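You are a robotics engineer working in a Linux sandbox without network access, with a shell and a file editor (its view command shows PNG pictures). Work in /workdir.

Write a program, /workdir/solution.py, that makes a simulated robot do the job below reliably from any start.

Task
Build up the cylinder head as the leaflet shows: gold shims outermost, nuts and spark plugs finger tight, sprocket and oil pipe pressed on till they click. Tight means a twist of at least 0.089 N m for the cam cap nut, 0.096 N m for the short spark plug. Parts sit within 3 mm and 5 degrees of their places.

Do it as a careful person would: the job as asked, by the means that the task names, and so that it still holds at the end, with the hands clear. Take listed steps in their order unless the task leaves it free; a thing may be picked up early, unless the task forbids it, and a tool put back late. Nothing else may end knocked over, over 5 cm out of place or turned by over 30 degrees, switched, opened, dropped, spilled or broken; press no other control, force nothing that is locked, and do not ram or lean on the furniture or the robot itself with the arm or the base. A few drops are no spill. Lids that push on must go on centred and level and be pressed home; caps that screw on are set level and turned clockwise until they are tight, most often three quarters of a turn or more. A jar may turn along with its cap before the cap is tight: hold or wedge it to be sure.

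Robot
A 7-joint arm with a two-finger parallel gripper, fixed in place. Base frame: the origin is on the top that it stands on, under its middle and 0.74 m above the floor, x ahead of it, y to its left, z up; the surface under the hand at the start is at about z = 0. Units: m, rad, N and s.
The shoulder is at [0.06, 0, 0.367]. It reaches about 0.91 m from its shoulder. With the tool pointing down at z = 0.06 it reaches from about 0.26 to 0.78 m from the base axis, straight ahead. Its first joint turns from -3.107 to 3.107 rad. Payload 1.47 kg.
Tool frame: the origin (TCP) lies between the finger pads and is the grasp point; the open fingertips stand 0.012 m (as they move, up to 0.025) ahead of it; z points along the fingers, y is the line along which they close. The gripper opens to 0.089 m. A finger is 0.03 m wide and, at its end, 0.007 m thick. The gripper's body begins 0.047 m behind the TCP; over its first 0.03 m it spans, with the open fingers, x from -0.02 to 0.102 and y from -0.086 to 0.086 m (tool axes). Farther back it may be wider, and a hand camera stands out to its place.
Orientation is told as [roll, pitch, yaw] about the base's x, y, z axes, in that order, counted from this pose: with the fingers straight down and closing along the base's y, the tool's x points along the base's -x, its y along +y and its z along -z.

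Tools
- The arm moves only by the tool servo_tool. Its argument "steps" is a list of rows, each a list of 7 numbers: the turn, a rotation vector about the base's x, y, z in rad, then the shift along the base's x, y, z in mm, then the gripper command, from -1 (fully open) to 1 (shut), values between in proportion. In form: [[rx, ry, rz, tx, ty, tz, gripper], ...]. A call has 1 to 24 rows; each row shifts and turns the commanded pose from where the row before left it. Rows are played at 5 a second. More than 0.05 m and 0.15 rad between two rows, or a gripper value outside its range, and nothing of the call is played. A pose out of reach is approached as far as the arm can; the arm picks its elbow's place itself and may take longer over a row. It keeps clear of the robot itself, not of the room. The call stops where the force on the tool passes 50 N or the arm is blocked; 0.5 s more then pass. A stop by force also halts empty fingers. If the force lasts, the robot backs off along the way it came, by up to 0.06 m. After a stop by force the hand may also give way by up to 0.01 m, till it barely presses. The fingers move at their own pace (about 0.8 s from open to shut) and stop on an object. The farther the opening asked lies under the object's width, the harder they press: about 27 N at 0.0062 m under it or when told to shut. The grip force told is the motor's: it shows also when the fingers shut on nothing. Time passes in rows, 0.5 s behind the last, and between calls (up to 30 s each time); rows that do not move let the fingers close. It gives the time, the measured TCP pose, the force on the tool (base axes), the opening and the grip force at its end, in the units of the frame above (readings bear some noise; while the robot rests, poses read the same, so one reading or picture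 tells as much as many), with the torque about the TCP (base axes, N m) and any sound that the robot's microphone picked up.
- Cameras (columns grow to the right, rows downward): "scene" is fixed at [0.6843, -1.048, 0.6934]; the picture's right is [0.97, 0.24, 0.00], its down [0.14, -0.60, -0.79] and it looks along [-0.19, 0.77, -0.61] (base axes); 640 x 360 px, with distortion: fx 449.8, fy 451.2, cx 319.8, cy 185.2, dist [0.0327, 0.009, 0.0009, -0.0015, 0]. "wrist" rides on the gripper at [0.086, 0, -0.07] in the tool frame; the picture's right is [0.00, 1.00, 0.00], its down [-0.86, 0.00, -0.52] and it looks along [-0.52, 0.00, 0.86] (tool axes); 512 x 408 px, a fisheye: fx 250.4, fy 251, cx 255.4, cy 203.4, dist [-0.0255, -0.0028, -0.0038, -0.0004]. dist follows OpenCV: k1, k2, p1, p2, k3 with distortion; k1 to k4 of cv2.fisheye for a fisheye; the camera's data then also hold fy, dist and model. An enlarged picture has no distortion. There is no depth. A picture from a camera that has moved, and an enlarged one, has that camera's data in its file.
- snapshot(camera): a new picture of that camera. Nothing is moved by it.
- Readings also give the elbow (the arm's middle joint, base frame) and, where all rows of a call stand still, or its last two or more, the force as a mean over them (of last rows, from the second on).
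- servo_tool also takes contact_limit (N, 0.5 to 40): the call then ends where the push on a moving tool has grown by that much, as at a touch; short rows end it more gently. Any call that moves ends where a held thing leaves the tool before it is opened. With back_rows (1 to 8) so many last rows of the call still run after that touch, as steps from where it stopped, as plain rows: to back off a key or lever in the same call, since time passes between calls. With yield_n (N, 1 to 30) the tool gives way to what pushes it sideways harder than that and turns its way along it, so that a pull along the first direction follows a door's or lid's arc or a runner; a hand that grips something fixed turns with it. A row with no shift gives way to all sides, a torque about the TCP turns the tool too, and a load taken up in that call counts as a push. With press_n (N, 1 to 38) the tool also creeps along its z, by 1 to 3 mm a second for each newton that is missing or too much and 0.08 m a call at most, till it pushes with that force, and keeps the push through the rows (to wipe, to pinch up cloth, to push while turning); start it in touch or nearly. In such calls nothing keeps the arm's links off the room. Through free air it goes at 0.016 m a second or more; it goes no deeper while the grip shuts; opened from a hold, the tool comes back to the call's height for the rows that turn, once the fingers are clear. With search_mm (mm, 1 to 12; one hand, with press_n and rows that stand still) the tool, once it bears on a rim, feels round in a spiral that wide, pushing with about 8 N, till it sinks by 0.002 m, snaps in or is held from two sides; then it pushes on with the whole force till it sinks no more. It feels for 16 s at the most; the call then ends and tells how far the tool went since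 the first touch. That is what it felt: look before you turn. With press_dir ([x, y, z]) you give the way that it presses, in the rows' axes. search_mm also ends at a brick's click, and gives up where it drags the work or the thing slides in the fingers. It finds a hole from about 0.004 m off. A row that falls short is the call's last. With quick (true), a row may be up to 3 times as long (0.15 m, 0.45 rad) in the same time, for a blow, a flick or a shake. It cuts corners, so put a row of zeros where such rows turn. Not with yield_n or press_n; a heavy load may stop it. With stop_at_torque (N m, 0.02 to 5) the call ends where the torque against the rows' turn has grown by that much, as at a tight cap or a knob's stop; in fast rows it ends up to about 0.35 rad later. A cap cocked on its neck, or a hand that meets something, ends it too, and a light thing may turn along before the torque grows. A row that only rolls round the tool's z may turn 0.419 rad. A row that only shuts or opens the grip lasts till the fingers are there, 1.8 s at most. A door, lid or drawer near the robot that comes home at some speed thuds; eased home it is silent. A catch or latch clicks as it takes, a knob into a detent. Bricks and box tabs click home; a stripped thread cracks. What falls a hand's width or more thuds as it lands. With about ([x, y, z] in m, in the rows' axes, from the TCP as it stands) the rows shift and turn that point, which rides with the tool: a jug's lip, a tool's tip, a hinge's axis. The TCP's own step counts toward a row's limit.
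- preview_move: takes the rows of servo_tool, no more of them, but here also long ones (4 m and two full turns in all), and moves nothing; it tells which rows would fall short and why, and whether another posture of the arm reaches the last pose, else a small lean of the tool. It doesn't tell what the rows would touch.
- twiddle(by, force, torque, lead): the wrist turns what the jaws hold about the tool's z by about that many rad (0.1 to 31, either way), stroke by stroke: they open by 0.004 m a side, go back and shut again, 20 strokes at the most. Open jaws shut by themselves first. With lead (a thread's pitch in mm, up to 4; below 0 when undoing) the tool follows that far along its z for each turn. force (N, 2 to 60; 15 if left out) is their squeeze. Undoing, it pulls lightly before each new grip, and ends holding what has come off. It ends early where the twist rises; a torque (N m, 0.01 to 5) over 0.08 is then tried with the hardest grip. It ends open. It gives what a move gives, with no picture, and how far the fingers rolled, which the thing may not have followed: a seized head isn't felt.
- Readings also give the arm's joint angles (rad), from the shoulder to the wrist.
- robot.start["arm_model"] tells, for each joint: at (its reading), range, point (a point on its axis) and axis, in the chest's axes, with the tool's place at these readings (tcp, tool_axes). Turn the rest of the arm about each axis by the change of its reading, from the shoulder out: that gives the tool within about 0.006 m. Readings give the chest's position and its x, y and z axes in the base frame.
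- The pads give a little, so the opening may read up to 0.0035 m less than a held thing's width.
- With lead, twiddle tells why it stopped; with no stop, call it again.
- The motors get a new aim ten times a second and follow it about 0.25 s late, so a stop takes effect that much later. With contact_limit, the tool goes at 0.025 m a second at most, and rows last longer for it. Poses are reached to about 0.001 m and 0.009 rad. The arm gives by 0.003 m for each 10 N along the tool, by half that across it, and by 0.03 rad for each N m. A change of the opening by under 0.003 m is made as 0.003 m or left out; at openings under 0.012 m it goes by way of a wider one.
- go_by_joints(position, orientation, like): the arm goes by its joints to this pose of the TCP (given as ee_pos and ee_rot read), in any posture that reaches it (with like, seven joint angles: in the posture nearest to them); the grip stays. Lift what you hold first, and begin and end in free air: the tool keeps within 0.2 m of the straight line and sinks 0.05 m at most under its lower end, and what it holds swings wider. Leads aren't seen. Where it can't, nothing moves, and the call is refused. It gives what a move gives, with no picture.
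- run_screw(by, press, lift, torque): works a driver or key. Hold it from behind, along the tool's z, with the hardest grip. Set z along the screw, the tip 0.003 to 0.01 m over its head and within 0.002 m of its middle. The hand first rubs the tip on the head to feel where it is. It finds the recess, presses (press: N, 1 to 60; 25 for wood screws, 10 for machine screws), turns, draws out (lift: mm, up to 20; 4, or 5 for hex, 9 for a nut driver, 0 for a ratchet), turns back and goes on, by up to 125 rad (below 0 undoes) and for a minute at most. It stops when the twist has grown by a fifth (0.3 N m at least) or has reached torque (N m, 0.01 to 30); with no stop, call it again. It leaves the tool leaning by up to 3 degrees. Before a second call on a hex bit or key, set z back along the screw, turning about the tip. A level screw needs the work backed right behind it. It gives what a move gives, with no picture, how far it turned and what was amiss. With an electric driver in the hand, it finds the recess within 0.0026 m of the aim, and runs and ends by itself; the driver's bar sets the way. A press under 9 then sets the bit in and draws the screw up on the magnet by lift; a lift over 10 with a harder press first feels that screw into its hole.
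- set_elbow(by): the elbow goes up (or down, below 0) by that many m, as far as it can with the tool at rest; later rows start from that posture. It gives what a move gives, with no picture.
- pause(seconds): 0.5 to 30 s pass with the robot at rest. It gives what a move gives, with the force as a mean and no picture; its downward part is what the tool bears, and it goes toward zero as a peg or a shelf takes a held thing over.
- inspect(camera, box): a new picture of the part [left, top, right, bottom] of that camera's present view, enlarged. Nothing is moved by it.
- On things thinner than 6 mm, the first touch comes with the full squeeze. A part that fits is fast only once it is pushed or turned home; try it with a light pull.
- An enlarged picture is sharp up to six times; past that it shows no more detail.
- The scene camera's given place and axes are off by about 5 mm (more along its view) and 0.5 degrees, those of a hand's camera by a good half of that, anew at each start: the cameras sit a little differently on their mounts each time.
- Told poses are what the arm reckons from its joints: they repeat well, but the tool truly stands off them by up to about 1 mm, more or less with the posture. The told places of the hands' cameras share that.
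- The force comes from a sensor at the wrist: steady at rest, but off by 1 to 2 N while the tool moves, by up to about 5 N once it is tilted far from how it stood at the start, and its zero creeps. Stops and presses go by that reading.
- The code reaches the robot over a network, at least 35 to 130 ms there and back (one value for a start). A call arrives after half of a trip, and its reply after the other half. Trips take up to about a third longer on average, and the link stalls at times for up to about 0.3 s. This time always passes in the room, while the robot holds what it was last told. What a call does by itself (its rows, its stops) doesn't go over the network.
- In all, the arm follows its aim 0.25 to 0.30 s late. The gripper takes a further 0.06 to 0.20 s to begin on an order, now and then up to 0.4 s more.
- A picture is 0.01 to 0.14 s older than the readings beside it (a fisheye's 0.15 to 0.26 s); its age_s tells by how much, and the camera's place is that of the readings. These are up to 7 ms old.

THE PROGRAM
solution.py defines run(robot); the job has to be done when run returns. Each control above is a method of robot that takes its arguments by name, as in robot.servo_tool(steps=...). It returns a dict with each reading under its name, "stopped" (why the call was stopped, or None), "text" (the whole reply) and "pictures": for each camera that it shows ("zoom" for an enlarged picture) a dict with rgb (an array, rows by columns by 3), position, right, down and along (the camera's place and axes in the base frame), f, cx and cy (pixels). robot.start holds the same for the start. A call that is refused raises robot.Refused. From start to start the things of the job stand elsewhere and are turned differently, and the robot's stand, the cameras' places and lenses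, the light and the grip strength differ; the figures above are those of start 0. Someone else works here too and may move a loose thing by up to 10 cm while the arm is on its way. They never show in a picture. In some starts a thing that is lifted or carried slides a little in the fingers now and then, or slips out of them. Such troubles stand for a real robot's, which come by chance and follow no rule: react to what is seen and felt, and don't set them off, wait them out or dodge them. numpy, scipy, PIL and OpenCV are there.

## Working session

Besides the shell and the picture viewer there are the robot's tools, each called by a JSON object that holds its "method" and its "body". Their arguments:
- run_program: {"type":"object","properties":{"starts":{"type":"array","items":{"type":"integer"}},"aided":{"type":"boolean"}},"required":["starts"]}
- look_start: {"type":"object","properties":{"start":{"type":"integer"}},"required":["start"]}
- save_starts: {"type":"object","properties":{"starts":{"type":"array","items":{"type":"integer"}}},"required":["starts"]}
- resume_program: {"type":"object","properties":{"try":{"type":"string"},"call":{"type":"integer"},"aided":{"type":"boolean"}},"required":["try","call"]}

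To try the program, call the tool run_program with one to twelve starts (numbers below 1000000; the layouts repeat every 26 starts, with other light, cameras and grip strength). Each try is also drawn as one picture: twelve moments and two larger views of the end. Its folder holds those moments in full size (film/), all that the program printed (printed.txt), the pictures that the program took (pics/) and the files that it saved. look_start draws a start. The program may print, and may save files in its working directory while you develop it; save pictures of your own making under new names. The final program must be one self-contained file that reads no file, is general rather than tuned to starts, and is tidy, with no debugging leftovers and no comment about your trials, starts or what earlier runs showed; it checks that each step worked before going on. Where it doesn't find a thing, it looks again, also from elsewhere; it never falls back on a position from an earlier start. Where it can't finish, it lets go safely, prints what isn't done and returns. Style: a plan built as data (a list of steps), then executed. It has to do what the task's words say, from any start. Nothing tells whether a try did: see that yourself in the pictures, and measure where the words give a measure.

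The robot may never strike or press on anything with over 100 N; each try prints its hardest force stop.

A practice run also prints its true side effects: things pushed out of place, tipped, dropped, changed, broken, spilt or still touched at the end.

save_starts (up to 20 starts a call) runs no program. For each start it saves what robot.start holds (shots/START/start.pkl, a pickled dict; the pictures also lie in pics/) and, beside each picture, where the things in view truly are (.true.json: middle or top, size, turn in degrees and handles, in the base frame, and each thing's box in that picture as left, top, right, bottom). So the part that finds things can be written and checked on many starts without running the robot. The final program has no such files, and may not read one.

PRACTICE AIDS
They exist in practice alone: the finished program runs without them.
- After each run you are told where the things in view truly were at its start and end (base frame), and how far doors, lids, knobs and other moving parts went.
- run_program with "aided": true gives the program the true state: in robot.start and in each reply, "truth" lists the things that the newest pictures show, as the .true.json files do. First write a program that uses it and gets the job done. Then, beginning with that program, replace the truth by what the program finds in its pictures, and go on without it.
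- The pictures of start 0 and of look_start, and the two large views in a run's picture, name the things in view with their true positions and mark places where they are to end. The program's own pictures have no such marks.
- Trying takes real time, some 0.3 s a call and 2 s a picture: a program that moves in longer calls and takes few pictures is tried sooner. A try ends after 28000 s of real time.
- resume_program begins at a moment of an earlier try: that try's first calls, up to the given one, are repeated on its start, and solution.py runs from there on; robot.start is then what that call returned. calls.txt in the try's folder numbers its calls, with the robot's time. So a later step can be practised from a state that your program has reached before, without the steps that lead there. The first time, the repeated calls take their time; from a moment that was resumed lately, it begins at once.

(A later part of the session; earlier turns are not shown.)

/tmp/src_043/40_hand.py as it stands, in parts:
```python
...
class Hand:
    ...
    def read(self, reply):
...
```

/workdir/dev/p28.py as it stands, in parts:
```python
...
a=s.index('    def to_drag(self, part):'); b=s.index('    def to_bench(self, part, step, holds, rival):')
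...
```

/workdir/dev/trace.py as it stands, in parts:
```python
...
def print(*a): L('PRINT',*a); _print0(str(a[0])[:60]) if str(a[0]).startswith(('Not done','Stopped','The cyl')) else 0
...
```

{"method": "run_program", "body": {"starts": [160,161,163,164,165,167,168,169], "aided": false}}

```text
start 160: the program ran to its end; ended at 1742 s after 625 calls; force stops 1, the hardest at 50 N; side effects: none; picture: runs/043_start160/film.png
truly, at the start (base frame, m): bucket tappet middle [0.651, 0.262, 0.012], turned 166.0 degrees; gold valve shim middle [0.535, 0.025, 0.025], turned 90.0 degrees; bucket tappet middle [0.352, 0.223, 0.027], turned -157.0 degrees; blue valve shim middle [0.535, 0.072, 0.025], turned 90.0 degrees; bucket tappet middle [0.417, 0.361, 0.027], turned -21.0 degrees; blue valve shim middle [0.535, 0.166, 0.025], turned 90.0 degrees; bucket tappet middle [0.413, 0.248, 0.027], turned -91.0 degrees; gold valve shim middle [0.535, 0.119, 0.025], turned 90.0 degrees; twin camshaft middle [0.377, 0.349, 0.075], turned -124.0 degrees; cam bearing cap middle [0.33, 0.004, 0.02], turned -123.0 degrees; cam bearing cap middle [0.395, 0.157, 0.025], turned -4.0 degrees; thrust spacer middle [0.505, 0.555, 0.035], turned -180.0 degrees; cam cap nut middle [0.504, 0.067, 0.022], turned 168.0 degrees; cam cap nut middle [0.475, 0.072, 0.022], turned 90.0 degrees; cam cap nut middle [0.354, 0.142, 0.022], turned 24.0 degrees; cam cap nut middle [0.351, 0.11, 0.022], turned -85.0 degrees
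truly, at the end (base frame, m): bucket tappet middle [0.508, 0.308, 0.075], turned 120.0 degrees; bucket tappet middle [0.508, 0.408, 0.075], turned 70.0 degrees; blue valve shim middle [0.509, 0.352, 0.088], turned -128.0 degrees; bucket tappet middle [0.508, 0.352, 0.075], turned 12.0 degrees; gold valve shim middle [0.509, 0.408, 0.088], turned 165.0 degrees; twin camshaft middle [0.509, 0.348, 0.103], turned 180.0 degrees; cam bearing cap middle [0.508, 0.38, 0.112], turned -90.0 degrees; cam bearing cap middle [0.508, 0.28, 0.112], turned 90.0 degrees; thrust spacer middle [0.509, 0.438, 0.102], turned 180.0 degrees; cam cap nut middle [0.485, 0.38, 0.125], turned -93.0 degrees; cam cap nut middle [0.531, 0.28, 0.125], turned 72.0 degrees; cam cap nut middle [0.531, 0.38, 0.125], turned 28.0 degrees; cam sprocket middle [0.509, 0.451, 0.103], turned 180.0 degrees; copper oil pipe middle [0.473, 0.33, 0.095], turned 89.0 degrees; short spark plug middle [0.572, 0.38, 0.085], turned -144.0 degrees; short spark plug middle [0.572, 0.28, 0.085], turned -174.0 degrees
blue shim at (22, 0): the fingers did not get it
blue shim at (22, 0): it has slid in the fingers
camshaft at (0, 0): it slipped out of the fingers
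The cylinder head is built up.

start 161: the program ran to its end; ended at 1788 s after 714 calls; force stops 0; side effects: none; picture: runs/043_start161/film.png
truly, at the start (base frame, m): bucket tappet middle [0.648, 0.379, 0.012], turned -176.0 degrees; gold valve shim middle [0.535, 0.075, 0.025], turned 90.0 degrees; bucket tappet middle [0.347, 0.14, 0.027], turned 165.0 degrees; blue valve shim middle [0.535, 0.122, 0.025], turned 90.0 degrees; bucket tappet middle [0.417, 0.417, 0.027], turned -116.0 degrees; blue valve shim middle [0.535, 0.216, 0.025], turned 90.0 degrees; bucket tappet middle [0.65, 0.119, 0.012], turned -20.0 degrees; gold valve shim middle [0.535, 0.169, 0.025], turned 90.0 degrees; twin camshaft middle [0.377, 0.399, 0.075], turned -115.0 degrees; cam bearing cap middle [0.311, 0.291, 0.009], turned -123.0 degrees; cam bearing cap middle [0.364, 0.068, 0.025], turned -37.0 degrees; thrust spacer middle [0.505, 0.605, 0.035], turned -180.0 degrees; cam cap nut middle [0.44, 0.029, 0.007], turned -59.0 degrees; cam cap nut middle [0.42, 0.073, 0.022], turned -39.0 degrees; cam cap nut middle [0.394, 0.221, 0.022], turned 53.0 degrees; cam cap nut middle [0.48, 0.51, 0.022], turned -51.0 degrees
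truly, at the end (base frame, m): bucket tappet middle [0.508, 0.402, 0.075], turned 110.0 degrees; bucket tappet middle [0.508, 0.358, 0.075], turned -134.0 degrees; bucket tappet middle [0.508, 0.458, 0.075], turned -28.0 degrees; bucket tappet middle [0.508, 0.302, 0.075], turned -97.0 degrees; gold valve shim middle [0.507, 0.458, 0.088], turned 164.0 degrees; twin camshaft middle [0.508, 0.398, 0.103], turned 0.0 degrees; cam bearing cap middle [0.507, 0.43, 0.112], turned 90.0 degrees; cam bearing cap middle [0.507, 0.329, 0.112], turned 90.0 degrees; thrust spacer middle [0.508, 0.488, 0.102], turned 0.0 degrees; cam cap nut middle [0.485, 0.43, 0.125], turned -32.0 degrees; cam cap nut middle [0.531, 0.33, 0.125], turned 74.0 degrees; cam cap nut middle [0.485, 0.33, 0.125], turned 147.0 degrees; cam cap nut middle [0.531, 0.43, 0.125], turned -33.0 degrees; cam sprocket middle [0.508, 0.501, 0.103], turned 0.0 degrees; copper oil pipe middle [0.473, 0.38, 0.095], turned 90.0 degrees; short spark plug middle [0.572, 0.43, 0.085], turned -163.0 degrees
The cylinder head is built up.

start 163: the program ran to its end; ended at 1690 s after 651 calls; force stops 0; side effects: none; picture: runs/043_start163/film.png
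truly, at the start (base frame, m): bucket tappet middle [0.486, 0.278, 0.027], turned -92.0 degrees; gold valve shim middle [0.675, 0.385, 0.025], turned 180.0 degrees; bucket tappet middle [0.405, 0.271, 0.027], turned -92.0 degrees; blue valve shim middle [0.628, 0.385, 0.025], turned 180.0 degrees; bucket tappet middle [0.643, 0.457, 0.027], turned 143.0 degrees; blue valve shim middle [0.534, 0.385, 0.025], turned 180.0 degrees; bucket tappet middle [0.321, 0.274, 0.027], turned -140.0 degrees; gold valve shim middle [0.581, 0.385, 0.025], turned 180.0 degrees; twin camshaft middle [0.352, 0.227, 0.075], turned -3.0 degrees; cam bearing cap middle [0.663, 0.208, 0.025], turned 86.0 degrees; cam bearing cap middle [0.603, 0.244, 0.025], turned 91.0 degrees; thrust spacer middle [0.145, 0.355, 0.035], turned -90.0 degrees; cam cap nut middle [0.722, 0.265, 0.007], turned 103.0 degrees; cam cap nut middle [0.731, 0.3, 0.007], turned -35.0 degrees; cam cap nut middle [0.52, 0.461, 0.022], turned -20.0 degrees; cam cap nut middle [0.237, 0.175, 0.007], turned -56.0 degrees
truly, at the end (base frame, m): bucket tappet middle [0.292, 0.358, 0.075], turned -7.0 degrees; bucket tappet middle [0.348, 0.358, 0.075], turned 112.0 degrees; bucket tappet middle [0.392, 0.358, 0.075], turned -54.0 degrees; twin camshaft middle [0.352, 0.358, 0.103], turned 90.0 degrees; cam bearing cap middle [0.321, 0.357, 0.112], turned 0.0 degrees; cam bearing cap middle [0.421, 0.358, 0.112], turned 0.0 degrees; thrust spacer middle [0.262, 0.358, 0.102], turned 89.0 degrees; cam cap nut middle [0.32, 0.335, 0.125], turned -32.0 degrees; cam cap nut middle [0.32, 0.381, 0.125], turned 104.0 degrees; cam cap nut middle [0.42, 0.381, 0.125], turned 29.0 degrees; cam cap nut middle [0.42, 0.335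, 0.125], turned -36.0 degrees; cam sprocket middle [0.249, 0.358, 0.103], turned 87.0 degrees; copper oil pipe middle [0.37, 0.323, 0.095], turned -180.0 degrees; short spark plug middle [0.42, 0.422, 0.085], turned 67.0 degrees; short spark plug middle [0.32, 0.422, 0.085], turned 67.0 degrees; finned head casting middle [0.37, 0.377, 0.071], turned 180.0 degrees
The cylinder head is built up.

start 164: the program ran to its end; ended at 1731 s after 643 calls; force stops 0; side effects: none; picture: runs/043_start164/film.png
truly, at the start (base frame, m): bucket tappet middle [0.648, -0.184, 0.027], turned -144.0 degrees; gold valve shim middle [0.75, -0.064, 0.025], turned 135.0 degrees; bucket tappet middle [0.71, 0.165, 0.013], turned -133.0 degrees; blue valve shim middle [0.716, -0.03, 0.025], turned 135.0 degrees; bucket tappet middle [0.809, 0.066, 0.013], turned 131.0 degrees; blue valve shim middle [0.65, 0.036, 0.025], turned 135.0 degrees; bucket tappet middle [0.626, 0.242, 0.014], turned 137.0 degrees; gold valve shim middle [0.683, 0.003, 0.025], turned 135.0 degrees; twin camshaft middle [0.409, 0.053, 0.075], turned -28.0 degrees; cam bearing cap middle [0.53, -0.096, 0.025], turned -34.0 degrees; cam bearing cap middle [0.51, -0.019, 0.025], turned -44.0 degrees; thrust spacer middle [0.354, 0.29, 0.035], turned -135.0 degrees; cam cap nut middle [0.697, -0.146, 0.022], turned 63.0 degrees; cam cap nut middle [0.769, -0.127, 0.007], turned 39.0 degrees; cam cap nut middle [0.614, -0.109, 0.022], turned -36.0 degrees; cam cap nut middle [0.38, 0.116, 0.022], turned 4.0 degrees
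truly, at the end (base frame, m): bucket tappet middle [0.57, 0.077, 0.075], turned -178.0 degrees; bucket tappet middle [0.499, 0.148, 0.075], turned -156.0 degrees; bucket tappet middle [0.459, 0.188, 0.075], turned 157.0 degrees; bucket tappet middle [0.53, 0.117, 0.075], turned 97.0 degrees; twin camshaft middle [0.502, 0.145, 0.103], turned 45.0 degrees; cam bearing cap middle [0.55, 0.097, 0.112], turned -45.0 degrees; cam bearing cap middle [0.479, 0.167, 0.112], turned -45.0 degrees; thrust spacer middle [0.438, 0.209, 0.102], turned 45.0 degrees; cam cap nut middle [0.534, 0.081, 0.125], turned 177.0 degrees; cam cap nut middle [0.463, 0.152, 0.125], turned 177.0 degrees; cam cap nut middle [0.496, 0.184, 0.125], turned 73.0 degrees; cam cap nut middle [0.566, 0.114, 0.125], turned -1.0 degrees; cam sprocket middle [0.429, 0.218, 0.103], turned 45.0 degrees; copper oil pipe middle [0.49, 0.108, 0.095], turned -44.0 degrees; short spark plug middle [0.524, 0.213, 0.085], turned 20.0 degrees; short spark plug middle [0.595, 0.143, 0.085], turned 21.0 degrees
The cylinder head is built up.

start 165: the program ran to its end; ended at 1927 s after 752 calls; force stops 0; side effects: none; picture: runs/043_start165/film.png
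truly, at the start (base frame, m): bucket tappet middle [0.522, -0.008, 0.027], turned -104.0 degrees; gold valve shim middle [0.435, 0.025, 0.025], turned 90.0 degrees; bucket tappet middle [0.238, 0.228, 0.027], turned -92.0 degrees; blue valve shim middle [0.435, 0.072, 0.025], turned 90.0 degrees; bucket tappet middle [0.552, 0.205, 0.012], turned -158.0 degrees; blue valve shim middle [0.435, 0.166, 0.025], turned 90.0 degrees; bucket tappet middle [0.348, 0.2, 0.027], turned -173.0 degrees; gold valve shim middle [0.435, 0.119, 0.025], turned 90.0 degrees; twin camshaft middle [0.277, 0.349, 0.075], turned -85.0 degrees; cam bearing cap middle [0.269, 0.09, 0.025], turned -89.0 degrees; cam bearing cap middle [0.566, 0.083, 0.009], turned -170.0 degrees; thrust spacer middle [0.405, 0.555, 0.035], turned -180.0 degrees; cam cap nut middle [0.338, 0.016, 0.022], turned 146.0 degrees; cam cap nut middle [0.381, -0.029, 0.007], turned -112.0 degrees; cam cap nut middle [0.519, 0.139, 0.022], turned 95.0 degrees; cam cap nut middle [0.482, 0.149, 0.022], turned -120.0 degrees
truly, at the end (base frame, m): bucket tappet middle [0.408, 0.308, 0.075], turned -176.0 degrees; bucket tappet middle [0.408, 0.352, 0.075], turned -82.0 degrees; bucket tappet middle [0.407, 0.252, 0.075], turned 126.0 degrees; blue valve shim middle [0.407, 0.353, 0.088], turned 135.0 degrees; twin camshaft middle [0.408, 0.349, 0.103], turned 0.0 degrees; cam bearing cap middle [0.407, 0.38, 0.112], turned 90.0 degrees; cam bearing cap middle [0.407, 0.281, 0.112], turned 90.0 degrees; thrust spacer middle [0.408, 0.44, 0.102], turned -179.0 degrees; cam cap nut middle [0.43, 0.28, 0.125], turned -48.0 degrees; cam cap nut middle [0.384, 0.38, 0.125], turned 137.0 degrees; cam cap nut middle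 [0.384, 0.28, 0.125], turned -152.0 degrees; cam cap nut middle [0.43, 0.38, 0.125], turned -31.0 degrees; cam sprocket middle [0.408, 0.452, 0.103], turned -2.0 degrees; copper oil pipe middle [0.372, 0.33, 0.095], turned 90.0 degrees; short spark plug middle [0.471, 0.28, 0.085], turned -38.0 degrees; short spark plug middle [0.471, 0.38, 0.085], turned -178.0 degrees
tappet at (-22, 0): it slipped out of the fingers
cap at (-50, 0): it slipped out of the fingers
cap at (-50, 0): it is not on its seat
cap at (-50, 0): it is not as it was
nut at (-50, -23): the fingers did not get it
nut at (50, 23): it slipped out of the fingers
The cylinder head is built up.

start 167: the program ran to its end; ended at 1789 s after 685 calls; force stops 0; side effects: none; picture: runs/043_start167/film.png
truly, at the start (base frame, m): bucket tappet middle [0.439, 0.107, 0.027], turned 96.0 degrees; gold valve shim middle [0.485, 0.025, 0.025], turned 90.0 degrees; bucket tappet middle [0.602, 0.027, 0.012], turned -46.0 degrees; blue valve shim middle [0.485, 0.072, 0.025], turned 90.0 degrees; bucket tappet middle [0.255, 0.064, 0.013], turned 94.0 degrees; blue valve shim middle [0.485, 0.166, 0.025], turned 90.0 degrees; bucket tappet middle [0.255, 0.261, 0.013], turned -88.0 degrees; gold valve shim middle [0.485, 0.119, 0.025], turned 90.0 degrees; twin camshaft middle [0.327, 0.349, 0.075], turned -69.0 degrees; cam bearing cap middle [0.323, -0.01, 0.02], turned 36.0 degrees; cam bearing cap middle [0.575, 0.147, 0.025], turned 2.0 degrees; thrust spacer middle [0.455, 0.555, 0.035], turned -180.0 degrees; cam cap nut middle [0.445, 0.029, 0.022], turned 64.0 degrees; cam cap nut middle [0.425, 0.072, 0.022], turned 90.0 degrees; cam cap nut middle [0.276, 0.308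, 0.007], turned -5.0 degrees; cam cap nut middle [0.3, 0.388, 0.022], turned 81.0 degrees
truly, at the end (base frame, m): bucket tappet middle [0.458, 0.308, 0.075], turned 157.0 degrees; bucket tappet middle [0.457, 0.252, 0.075], turned 45.0 degrees; bucket tappet middle [0.458, 0.352, 0.075], turned -1.0 degrees; blue valve shim middle [0.458, 0.351, 0.088], turned 135.0 degrees; twin camshaft middle [0.458, 0.348, 0.103], turned 0.0 degrees; cam bearing cap middle [0.458, 0.38, 0.112], turned 90.0 degrees; cam bearing cap middle [0.458, 0.28, 0.112], turned 90.0 degrees; thrust spacer middle [0.458, 0.438, 0.102], turned -1.0 degrees; cam cap nut middle [0.435, 0.28, 0.125], turned 131.0 degrees; cam cap nut middle [0.481, 0.279, 0.125], turned -168.0 degrees; cam cap nut middle [0.481, 0.379, 0.125], turned 89.0 degrees; cam cap nut middle [0.435, 0.38, 0.125], turned 27.0 degrees; cam sprocket middle [0.458, 0.451, 0.103], turned -1.0 degrees; copper oil pipe middle [0.423, 0.33, 0.095], turned 90.0 degrees; short spark plug middle [0.522, 0.379, 0.085], turned -174.0 degrees; short spark plug middle [0.522, 0.279, 0.085], turned -9.0 degrees
The cylinder head is built up.

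start 168: the program ran to its end; ended at 1740 s after 652 calls; force stops 0; side effects: none; picture: runs/043_start168/film.png
truly, at the start (base frame, m): bucket tappet middle [0.513, -0.306, 0.027], turned -94.0 degrees; gold valve shim middle [0.361, -0.325, 0.025], turned 45.0 degrees; bucket tappet middle [0.412, -0.336, 0.027], turned 136.0 degrees; blue valve shim middle [0.394, -0.292, 0.025], turned 45.0 degrees; bucket tappet middle [0.372, -0.407, 0.012], turned 157.0 degrees; blue valve shim middle [0.46, -0.226, 0.025], turned 45.0 degrees; bucket tappet middle [0.392, -0.135, 0.027], turned 7.0 degrees; gold valve shim middle [0.427, -0.259, 0.025], turned 45.0 degrees; twin camshaft middle [0.478, 0.015, 0.075], turned -45.0 degrees; cam bearing cap middle [0.36, -0.187, 0.025], turned -92.0 degrees; cam bearing cap middle [0.431, 0.001, 0.025], turned -127.0 degrees; thrust spacer middle [0.714, 0.07, 0.035], turned 135.0 degrees; cam cap nut middle [0.297, -0.287, 0.022], turned 99.0 degrees; cam cap nut middle [0.266, -0.272, 0.022], turned 81.0 degrees; cam cap nut middle [0.23, -0.23, 0.022], turned -43.0 degrees; cam cap nut middle [0.373, -0.042, 0.022], turned -40.0 degrees
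truly, at the end (base frame, m): bucket tappet middle [0.541, -0.106, 0.075], turned -20.0 degrees; bucket tappet middle [0.572, -0.075, 0.075], turned -131.0 degrees; blue valve shim middle [0.541, -0.105, 0.088], turned 135.0 degrees; bucket tappet middle [0.612, -0.036, 0.075], turned -17.0 degrees; blue valve shim middle [0.572, -0.076, 0.088], turned 90.0 degrees; bucket tappet middle [0.501, -0.146, 0.075], turned 86.0 degrees; gold valve shim middle [0.612, -0.035, 0.088], turned 118.0 degrees; twin camshaft middle [0.57, -0.078, 0.103], turned -45.0 degrees; cam bearing cap middle [0.592, -0.055, 0.112], turned 45.0 degrees; cam bearing cap middle [0.521, -0.126, 0.112], turned -135.0 degrees; thrust spacer middle [0.634, -0.014, 0.102], turned -45.0 degrees; cam cap nut middle [0.505, -0.11, 0.125], turned 148.0 degrees; cam cap nut middle [0.609, -0.072, 0.125], turned -151.0 degrees; cam cap nut middle [0.576, -0.039, 0.125], turned 101.0 degrees; cam cap nut middle [0.538, -0.142, 0.125], turned 29.0 degrees; cam sprocket middle [0.643, -0.005, 0.103], turned -46.0 degrees
plug at (-50, -64): it is not on its seat
The cylinder head is built up.

start 169: the program ran to its end; ended at 1756 s after 720 calls; force stops 0; side effects: none; picture: runs/043_start169/film.png
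truly, at the start (base frame, m): bucket tappet middle [0.559, -0.609, 0.013], turned -94.0 degrees; gold valve shim middle [0.435, -0.625, 0.025], turned 90.0 degrees; bucket tappet middle [0.553, -0.355, 0.012], turned 44.0 degrees; blue valve shim middle [0.435, -0.578, 0.025], turned 90.0 degrees; bucket tappet middle [0.562, -0.25, 0.013], turned -90.0 degrees; blue valve shim middle [0.435, -0.484, 0.025], turned 90.0 degrees; bucket tappet middle [0.324, -0.416, 0.027], turned -35.0 degrees; gold valve shim middle [0.435, -0.531, 0.025], turned 90.0 degrees; twin camshaft middle [0.277, -0.301, 0.075], turned -59.0 degrees; cam bearing cap middle [0.552, -0.541, 0.009], turned 102.0 degrees; cam bearing cap middle [0.252, -0.512, 0.025], turned 172.0 degrees; thrust spacer middle [0.405, -0.095, 0.035], turned -180.0 degrees; cam cap nut middle [0.375, -0.625, 0.022], turned 90.0 degrees; cam cap nut middle [0.388, -0.676, 0.007], turned 54.0 degrees; cam cap nut middle [0.398, -0.511, 0.022], turned 99.0 degrees; cam cap nut middle [0.532, -0.479, 0.022], turned 103.0 degrees
truly, at the end (base frame, m): bucket tappet middle [0.407, -0.241, 0.075], turned 29.0 degrees; bucket tappet middle [0.408, -0.342, 0.075], turned -45.0 degrees; bucket tappet middle [0.408, -0.298, 0.075], turned 157.0 degrees; bucket tappet middle [0.408, -0.398, 0.075], turned 67.0 degrees; twin camshaft middle [0.408, -0.302, 0.103], turned -179.0 degrees; cam bearing cap middle [0.408, -0.27, 0.112], turned -90.0 degrees; cam bearing cap middle [0.409, -0.369, 0.112], turned 90.0 degrees; thrust spacer middle [0.407, -0.211, 0.102], turned -179.0 degrees; cam cap nut middle [0.385, -0.27, 0.125], turned 174.0 degrees; cam cap nut middle [0.431, -0.269, 0.125], turned 148.0 degrees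; cam cap nut middle [0.431, -0.369, 0.125], turned 180.0 degrees; cam cap nut middle [0.385, -0.37, 0.125], turned 180.0 degrees; cam sprocket middle [0.407, -0.198, 0.103], turned -141.0 degrees; copper oil pipe middle [0.373, -0.32, 0.095], turned 89.0 degrees; short spark plug middle [0.472, -0.369, 0.085], turned -22.0 degrees; short spark plug middle [0.472, -0.269, 0.085], turned -22.0 degrees
nut at (50, -23): it has slid in the fingers
The cylinder head is built up.
```

```bash
cd /workdir && ls runs/043_start160 && head -5 runs/043_start160/calls.txt | cut -c1-250 && grep -n -iE "force|50 N" runs/043_start160/calls.txt | cut -c1-300 | head; cat runs/043_start160/printed.txt; ls runs/043_start160/film runs/043_start160/pics | head -40
```

```text
calls.txt
film
film.png
pics
printed.txt
solution.py
1 0.8 s servo_tool
2 6.2 s go_by_joints
3 6.3 s inspect
4 10.0 s servo_tool
5 10.1 s inspect
blue shim at (22, 0): the fingers did not get it
blue shim at (22, 0): it has slid in the fingers
camshaft at (0, 0): it slipped out of the fingers
The cylinder head is built up.
runs/043_start160/film:
00_0s.png
01_39s.png
02_102s.png
03_155s.png
04_223s.png
05_312s.png
06_390s.png
07_565s.png
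08_986s.png
09_1305s.png
10_1543s.png
11_1742s.png

runs/043_start160/pics:
000_scene.json
000_scene.png
000_wrist.json
000_wrist.png
004_zoom.json
004_zoom.png
006_zoom.json
006_zoom.png
010_zoom.json
010_zoom.png
014_zoom.json
014_zoom.png
016_zoom.json
016_zoom.png
018_zoom.json
018_zoom.png
021_zoom.json
021_zoom.png
023_zoom.json
023_zoom.png
024_zoom.json
024_zoom.png
026_zoom.json
026_zoom.png
027_zoom.json
```

View /workdir/runs/043_start168/film.png

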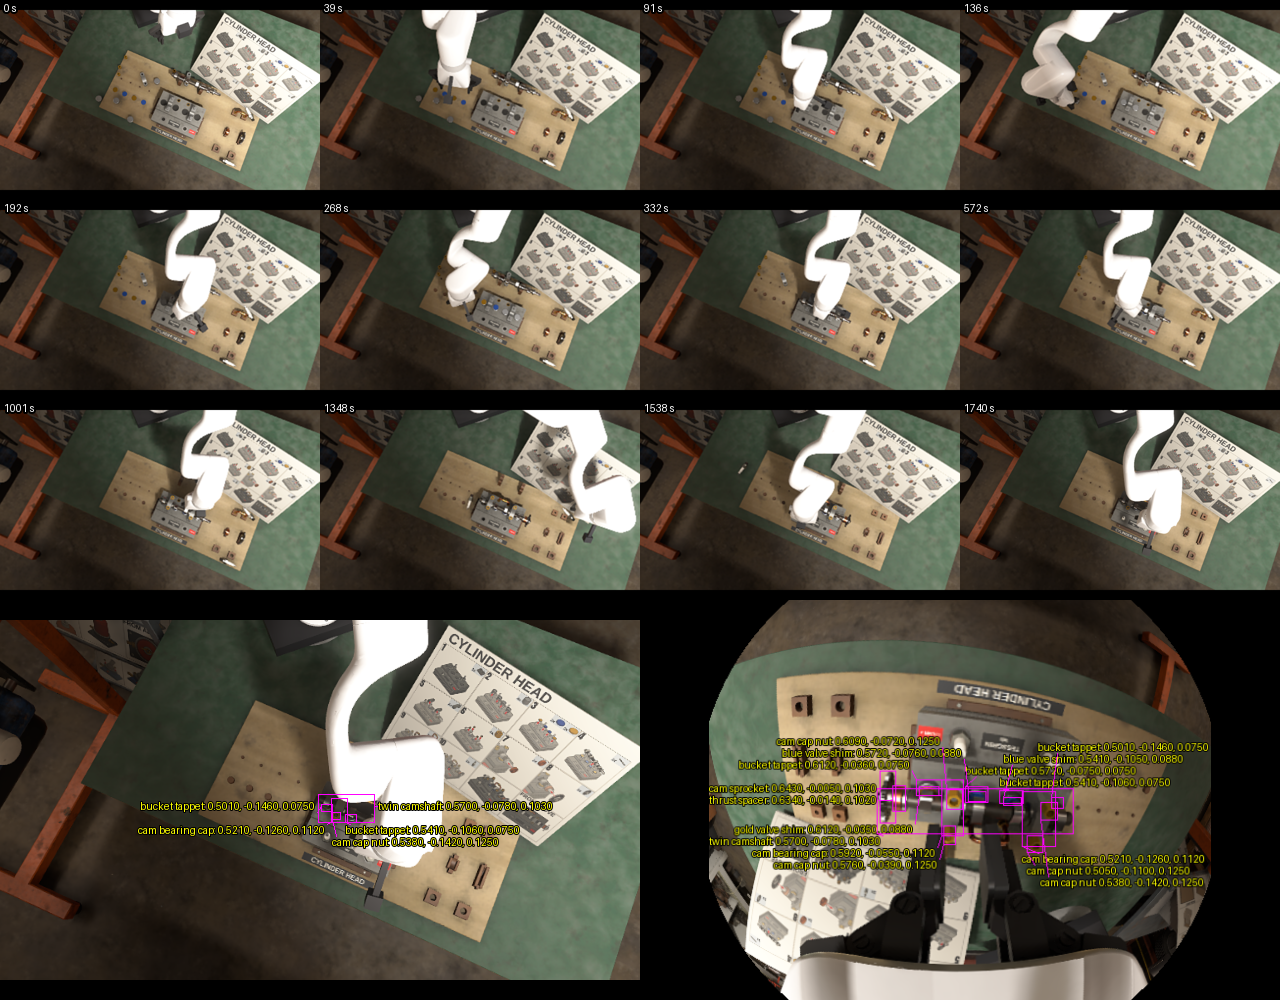

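```bash
cd /workdir && cat > dev/endpics.py <<'E'
import sys,glob,cv2,numpy as np
# last zoom picture before each plug's end + end view, for several runs
ims=[]
for run in sys.argv[1:]:
    z=sorted(glob.glob(f'/workdir/runs/{run}/pics/*_zoom.png'),key=lambda f:int(f.split('/')[-1].split('_')[0]))
    calls=[l.split() for l in open(f'/workdir/runs/{run}/calls.txt')]
    tw=[int(c[0]) for c in calls if len(c)>3 and c[3]=='twiddle']
    # groups of twiddles
    groups=[]
    for n in tw:
        if groups and n-groups[-1][-1]<=3: groups[-1].append(n)
        else: groups.append([n])
    print(run,'twiddle groups',groups)
    for g in groups[-2:]:
        f=next(f for f in z if int(f.split('/')[-1].split('_')[0])>g[-1]-1)
        im=cv2.resize(cv2.imread(f),(400,400)); cv2.putText(im,run[4:]+' '+f.split('/')[-1],(4,16),0,0.5,(0,255,255),1); ims.append(im)
while len(ims)%4: ims.append(ims[0]*0)
cv2.imwrite('/workdir/v/a.png',np.vstack([np.hstack(ims[i:i+4]) for i in range(0,len(ims),4)]))
E
python3 dev/endpics.py 043_start168 043_start161; tail -3 runs/043_start160/calls.txt; python3 - <<'E'
import json,glob
print(open('/workdir/runs/043_start160/pics/004_zoom.json').read()[:600])
E
```

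```text
043_start168 twiddle groups [[296, 298], [322, 324, 326], [351, 353], [376, 378], [608, 610], [647, 649]]
043_start161 twiddle groups [[367, 369], [411, 413], [436, 438], [462, 464], [635, 637], [709, 711]]
623 1740.1 s servo_tool
624 1740.3 s inspect
625 1741.9 s servo_tool
{"position": [0.5323, 0.3402, 0.4764], "right": [0.5847, -0.8112, -0.0008], "down": [-0.776, -0.5596, 0.2906], "along": [-0.2362, -0.1694, -0.9568], "f": 516.1, "cx": 255.6, "cy": 458.9, "age_s": 0.207}
```

View /workdir/v/a.png

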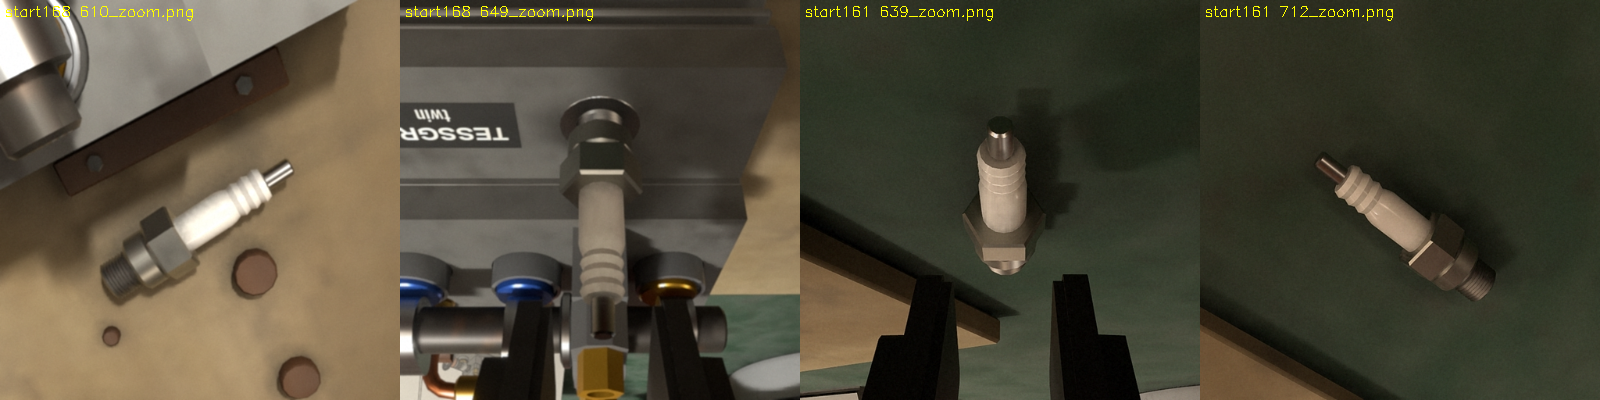

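```bash
cd /workdir && cat > dev/endpics.py <<'E'
import sys,glob,cv2,numpy as np
ims=[]
for run in sys.argv[1:]:
    z=sorted(glob.glob(f'/workdir/runs/{run}/pics/*_zoom.png'),key=lambda f:int(f.split('/')[-1].split('_')[0]))
    calls=[l.split() for l in open(f'/workdir/runs/{run}/calls.txt')]
    calls=[c for c in calls if len(c)>3]
    insp=[int(c[0]) for c in calls if c[3]=='inspect']
    tw=[int(c[0]) for c in calls if c[3]=='twiddle']
    groups=[]
    for n in tw:
        if groups and n-groups[-1][-1]<=3: groups[-1].append(n)
        else: groups.append([n])
    print(run,len(z),len(insp),'twiddle groups',groups)
    for g in groups[-2:]:
        k=next(i for i,n in enumerate(insp) if n>g[-1])
        f=z[k]
        im=cv2.resize(cv2.imread(f),(400,400)); cv2.putText(im,run[4:]+' '+f.split('/')[-1],(4,16),0,0.5,(0,255,255),1); ims.append(im)
while len(ims)%4: ims.append(ims[0]*0)
cv2.imwrite('/workdir/v/a.png',np.vstack([np.hstack(ims[i:i+4]) for i in range(0,len(ims),4)]))
E
python3 dev/endpics.py 043_start168 043_start161 043_start160 043_start169
```

```text
043_start168 197 197 twiddle groups [[296, 298], [322, 324, 326], [351, 353], [376, 378], [608, 610], [647, 649]]
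043_start161 203 203 twiddle groups [[367, 369], [411, 413], [436, 438], [462, 464], [635, 637], [709, 711]]
043_start160 182 182 twiddle groups [[349, 351], [375, 377, 379], [402, 404, 406], [432, 434], [582, 584], [620, 622]]
043_start169 209 209 twiddle groups [[437, 439], [481, 483], [541, 543], [568, 570], [673, 675], [715, 717]]
```

View /workdir/v/a.png

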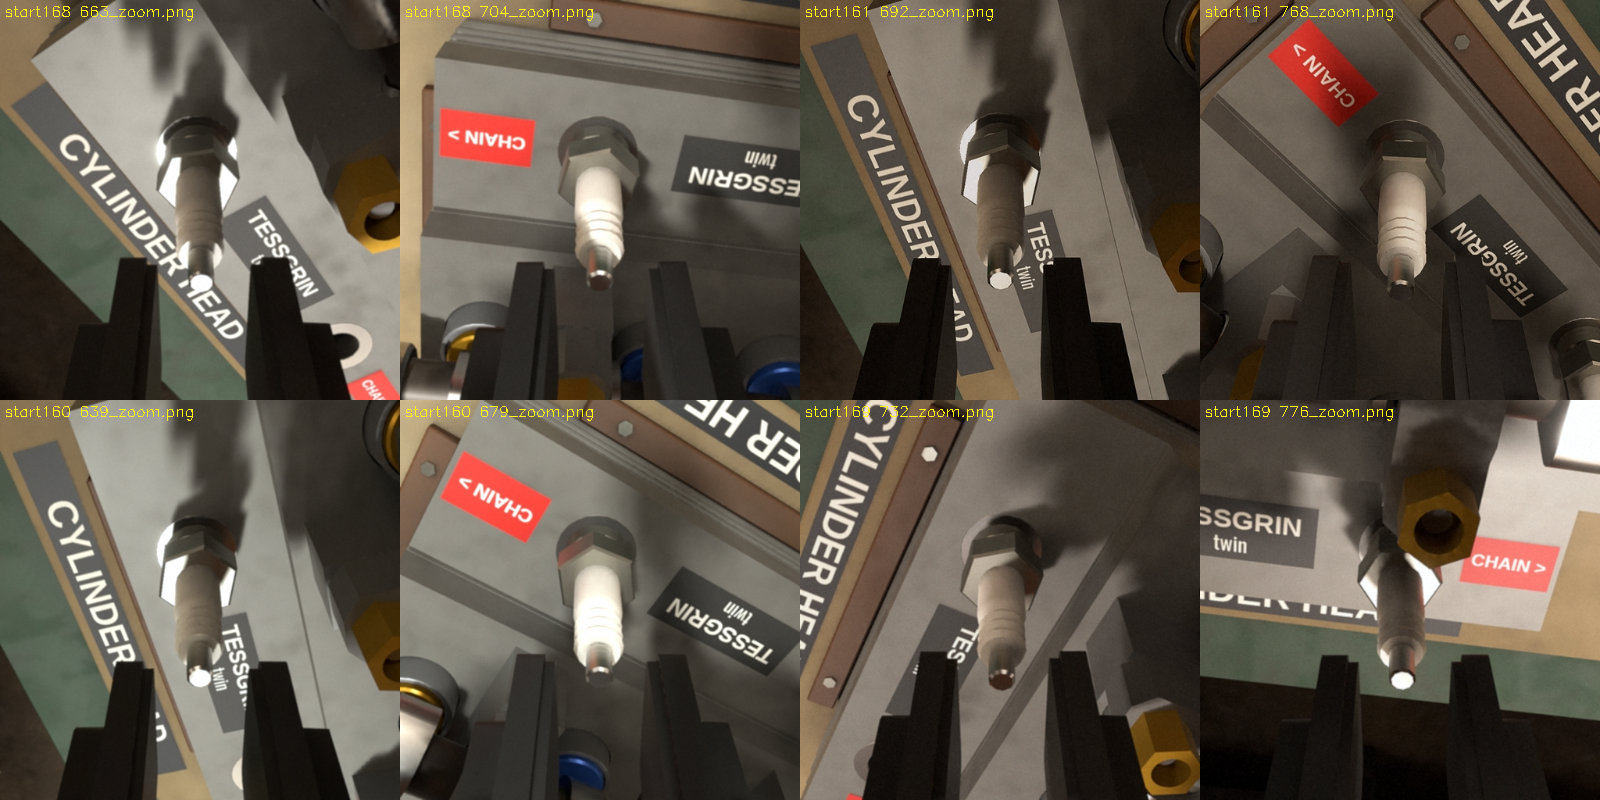

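```bash
cd /workdir && cat > dev/span.py <<'E'
import sys,glob,cv2,numpy as np
run,t0,t1=sys.argv[1],float(sys.argv[2]),float(sys.argv[3]); size=int(sys.argv[4]) if len(sys.argv)>4 else 230; cols=int(sys.argv[5]) if len(sys.argv)>5 else 8
z=sorted(glob.glob(f'/workdir/runs/{run}/pics/*_zoom.png'),key=lambda f:int(f.split('/')[-1].split('_')[0]))
calls=[c for c in (l.split() for l in open(f'/workdir/runs/{run}/calls.txt')) if len(c)>3]
insp=[c for c in calls if c[3]=='inspect']; ims=[]
for c,f in zip(insp,z):
    if t0<=float(c[1])<=t1:
        im=cv2.resize(cv2.imread(f),(size,size),interpolation=cv2.INTER_AREA); cv2.putText(im,f'c{c[0]} {c[1]}s p{f.split("/")[-1][:3]}',(3,13),0,0.42,(0,255,255),1); ims.append(im)
while len(ims)%cols: ims.append(ims[0]*0)
cv2.imwrite('/workdir/v/a.png',np.vstack([np.hstack(ims[i:i+cols]) for i in range(0,len(ims),cols)])); print(len(ims))
E
python3 dev/span.py 043_start160 225 470
```

```text
48
```

View /workdir/v/a.png

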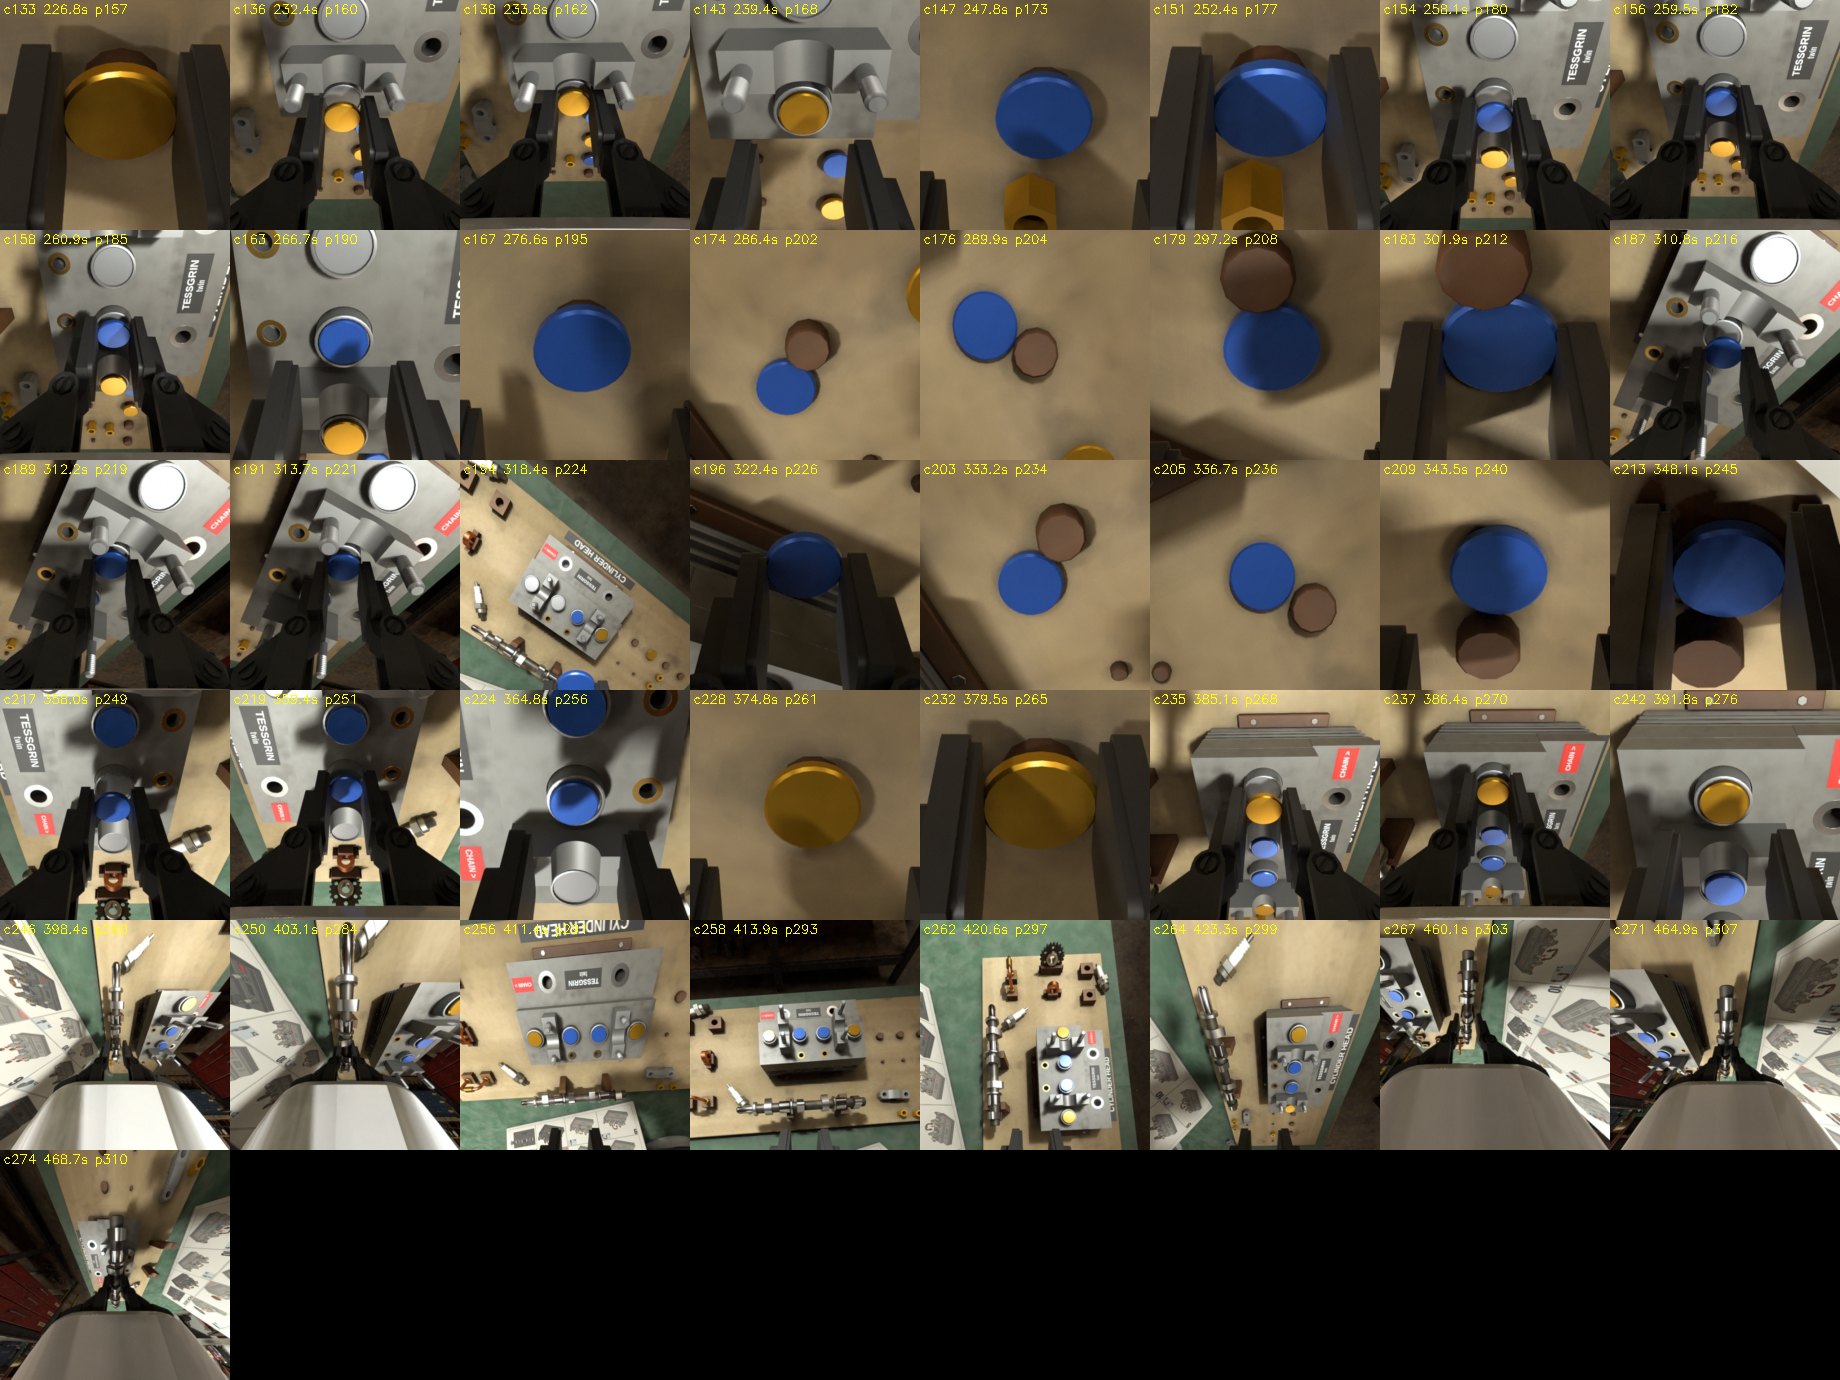

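```bash
cd /workdir && awk '{d=$2-p; p=$2; printf "%s:%s(%.1f) ", $1, substr($4,1,5), d; if (NR%12==0) print ""}' runs/043_start160/calls.txt | sed -n '12,25p'; echo; ls dev/*.py | head -100 | tr '\n' ' '; cat dev/devlog.py | head -60
```

```text
133:inspe(0.1) 134:servo(1.3) 135:servo(4.2) 136:inspe(0.1) 137:servo(1.3) 138:inspe(0.1) 139:servo(1.4) 140:servo(1.8) 141:servo(1.1) 142:servo(1.2) 143:inspe(0.1) 144:servo(4.2) 
145:servo(1.0) 146:servo(3.1) 147:inspe(0.1) 148:servo(0.9) 149:servo(2.4) 150:servo(1.2) 151:inspe(0.1) 152:servo(1.4) 153:servo(4.1) 154:inspe(0.2) 155:servo(1.2) 156:inspe(0.2) 
157:servo(1.3) 158:inspe(0.1) 159:servo(1.3) 160:servo(2.0) 161:servo(1.3) 162:servo(1.1) 163:inspe(0.1) 164:servo(5.4) 165:servo(1.1) 166:servo(3.2) 167:inspe(0.2) 168:servo(0.9) 
169:servo(2.3) 170:servo(1.4) 171:servo(1.3) 172:servo(0.9) 173:servo(2.9) 174:inspe(0.1) 175:servo(3.4) 176:inspe(0.1) 177:servo(6.1) 178:servo(1.1) 179:inspe(0.1) 180:servo(0.9) 
181:servo(2.4) 182:servo(1.2) 183:inspe(0.2) 184:servo(1.3) 185:servo(5.8) 186:servo(1.7) 187:inspe(0.1) 188:servo(1.3) 189:inspe(0.1) 190:servo(1.4) 191:inspe(0.1) 192:servo(1.1) 
193:servo(3.5) 194:inspe(0.1) 195:servo(3.8) 196:inspe(0.2) 197:servo(1.8) 198:servo(3.5) 199:servo(1.1) 200:servo(1.3) 201:servo(1.1) 202:servo(1.9) 203:inspe(0.1) 204:servo(3.4) 
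205:inspe(0.1) 206:servo(2.6) 207:servo(1.3) 208:servo(2.8) 209:inspe(0.1) 210:servo(0.9) 211:servo(2.4) 212:servo(1.2) 213:inspe(0.1) 214:servo(1.4) 215:servo(5.7) 216:servo(2.7) 
217:inspe(0.1) 218:servo(1.2) 219:inspe(0.2) 220:servo(1.2) 221:servo(2.0) 222:servo(1.0) 223:servo(1.1) 224:inspe(0.1) 225:servo(3.9) 226:servo(1.1) 227:servo(4.9) 228:inspe(0.1) 
229:servo(0.9) 230:servo(2.4) 231:servo(1.3) 232:inspe(0.1) 233:servo(1.3) 234:servo(4.1) 235:inspe(0.2) 236:servo(1.2) 237:inspe(0.1) 238:servo(1.3) 239:servo(1.9) 240:servo(1.0) 
241:servo(1.1) 242:inspe(0.1) 243:servo(2.7) 244:servo(1.3) 245:servo(2.5) 246:inspe(0.1) 247:servo(1.0) 248:servo(2.3) 249:servo(1.2) 250:inspe(0.2) 251:servo(1.3) 252:servo(1.2) 
253:servo(1.3) 254:servo(1.1) 255:servo(3.3) 256:inspe(0.1) 257:servo(2.4) 258:inspe(0.1) 259:servo(3.1) 260:set_e(2.4) 261:servo(1.0) 262:inspe(0.2) 263:servo(2.5) 264:inspe(0.2) 
265:servo(31.1) 266:servo(5.6) 267:inspe(0.1) 268:servo(1.0) 269:servo(2.3) 270:servo(1.4) 271:inspe(0.1) 272:servo(1.3) 273:servo(2.4) 274:inspe(0.1) 275:servo(1.6) 276:inspe(0.1) 
277:servo(1.6) 278:inspe(0.1) 279:servo(1.6) 280:servo(1.9) 281:servo(1.1) 282:servo(1.1) 283:servo(1.1) 284:inspe(0.1) 285:servo(4.5) 286:inspe(0.1) 287:servo(3.4) 288:inspe(0.1) 
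289:servo(3.4) 290:servo(2.9) 291:inspe(0.2) 292:servo(0.9) 293:servo(2.3) 294:servo(1.9) 295:inspe(0.1) 296:servo(1.3) 297:servo(3.8) 298:inspe(0.1) 299:servo(1.3) 300:inspe(0.1) 

dev/arm1.py dev/devlog.py dev/dragtest.py dev/drop.py dev/dropcfg.py dev/e1.py dev/e2.py dev/e3.py dev/e4.py dev/e5.py dev/e6.py dev/e7.py dev/e8.py dev/e9.py dev/e9cfg.py dev/e_common.py dev/endpics.py dev/g1.py dev/g2.py dev/g3.py dev/g4.py dev/g5.py dev/geo.py dev/inv18.py dev/lay.py dev/lib.py dev/mksub.py dev/mv.py dev/only.py dev/onlycfg.py dev/p1.py dev/p10.py dev/p11.py dev/p12.py dev/p13.py dev/p14.py dev/p15.py dev/p16.py dev/p17.py dev/p18.py dev/p19.py dev/p2.py dev/p20.py dev/p21.py dev/p22.py dev/p23.py dev/p24.py dev/p25.py dev/p26.py dev/p27.py dev/p28.py dev/p29.py dev/p3.py dev/p4.py dev/p5.py dev/p6.py dev/p7.py dev/p8.py dev/p9.py dev/quick.py dev/span.py dev/stat.py dev/sub.py dev/subset.py dev/t1.py dev/t10.py dev/t11.py dev/t12.py dev/t13.py dev/t14.py dev/t15.py dev/t16.py dev/t17.py dev/t18.py dev/t19.py dev/t2.py dev/t20.py dev/t21.py dev/t22.py dev/t23.py dev/t24.py dev/t25.py dev/t25d.py dev/t26.py dev/t27.py dev/t3.py dev/t30.py dev/t31.py dev/t32.py dev/t33.py dev/t4.py dev/t40.py dev/t41.py dev/t42.py dev/t43.py dev/t44.py dev/t45.py dev/t5.py dev/t50.py dev/t51.py 
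# ---- development logging (not part of the final program)
import pickle as _pickle, time as _time, json as _json
np.set_printoptions(precision=1,suppress=True,linewidth=200)
_LOG=open('log.txt','w'); _T0=_time.time()
def log(*a): _LOG.write(' '.join(map(str,a))+'\n'); _LOG.flush()
_SKIP=('t','ee_pos','ee_rot','contact_force','ft_torque','opening','joint angles','elbow','chest position','chest axes',"joints allow a turn about the tool's z of",'gripper_force','mean force','stops so far','hardest press of base, trunk or arm so far')
def _said(text): return [l.replace("the force on the tool changed by as much as was asked; the commanded pose now lies on the row's line, as far along as the tool got","TOUCH")[:170] for l in text.split('\n') if l.split(':')[0] not in _SKIP and l.strip()]
```

```bash
cd /workdir && cat > solution.py <<'E'
def run(robot):
    print(robot.start["text"])
E
```

```text
(no output)
```

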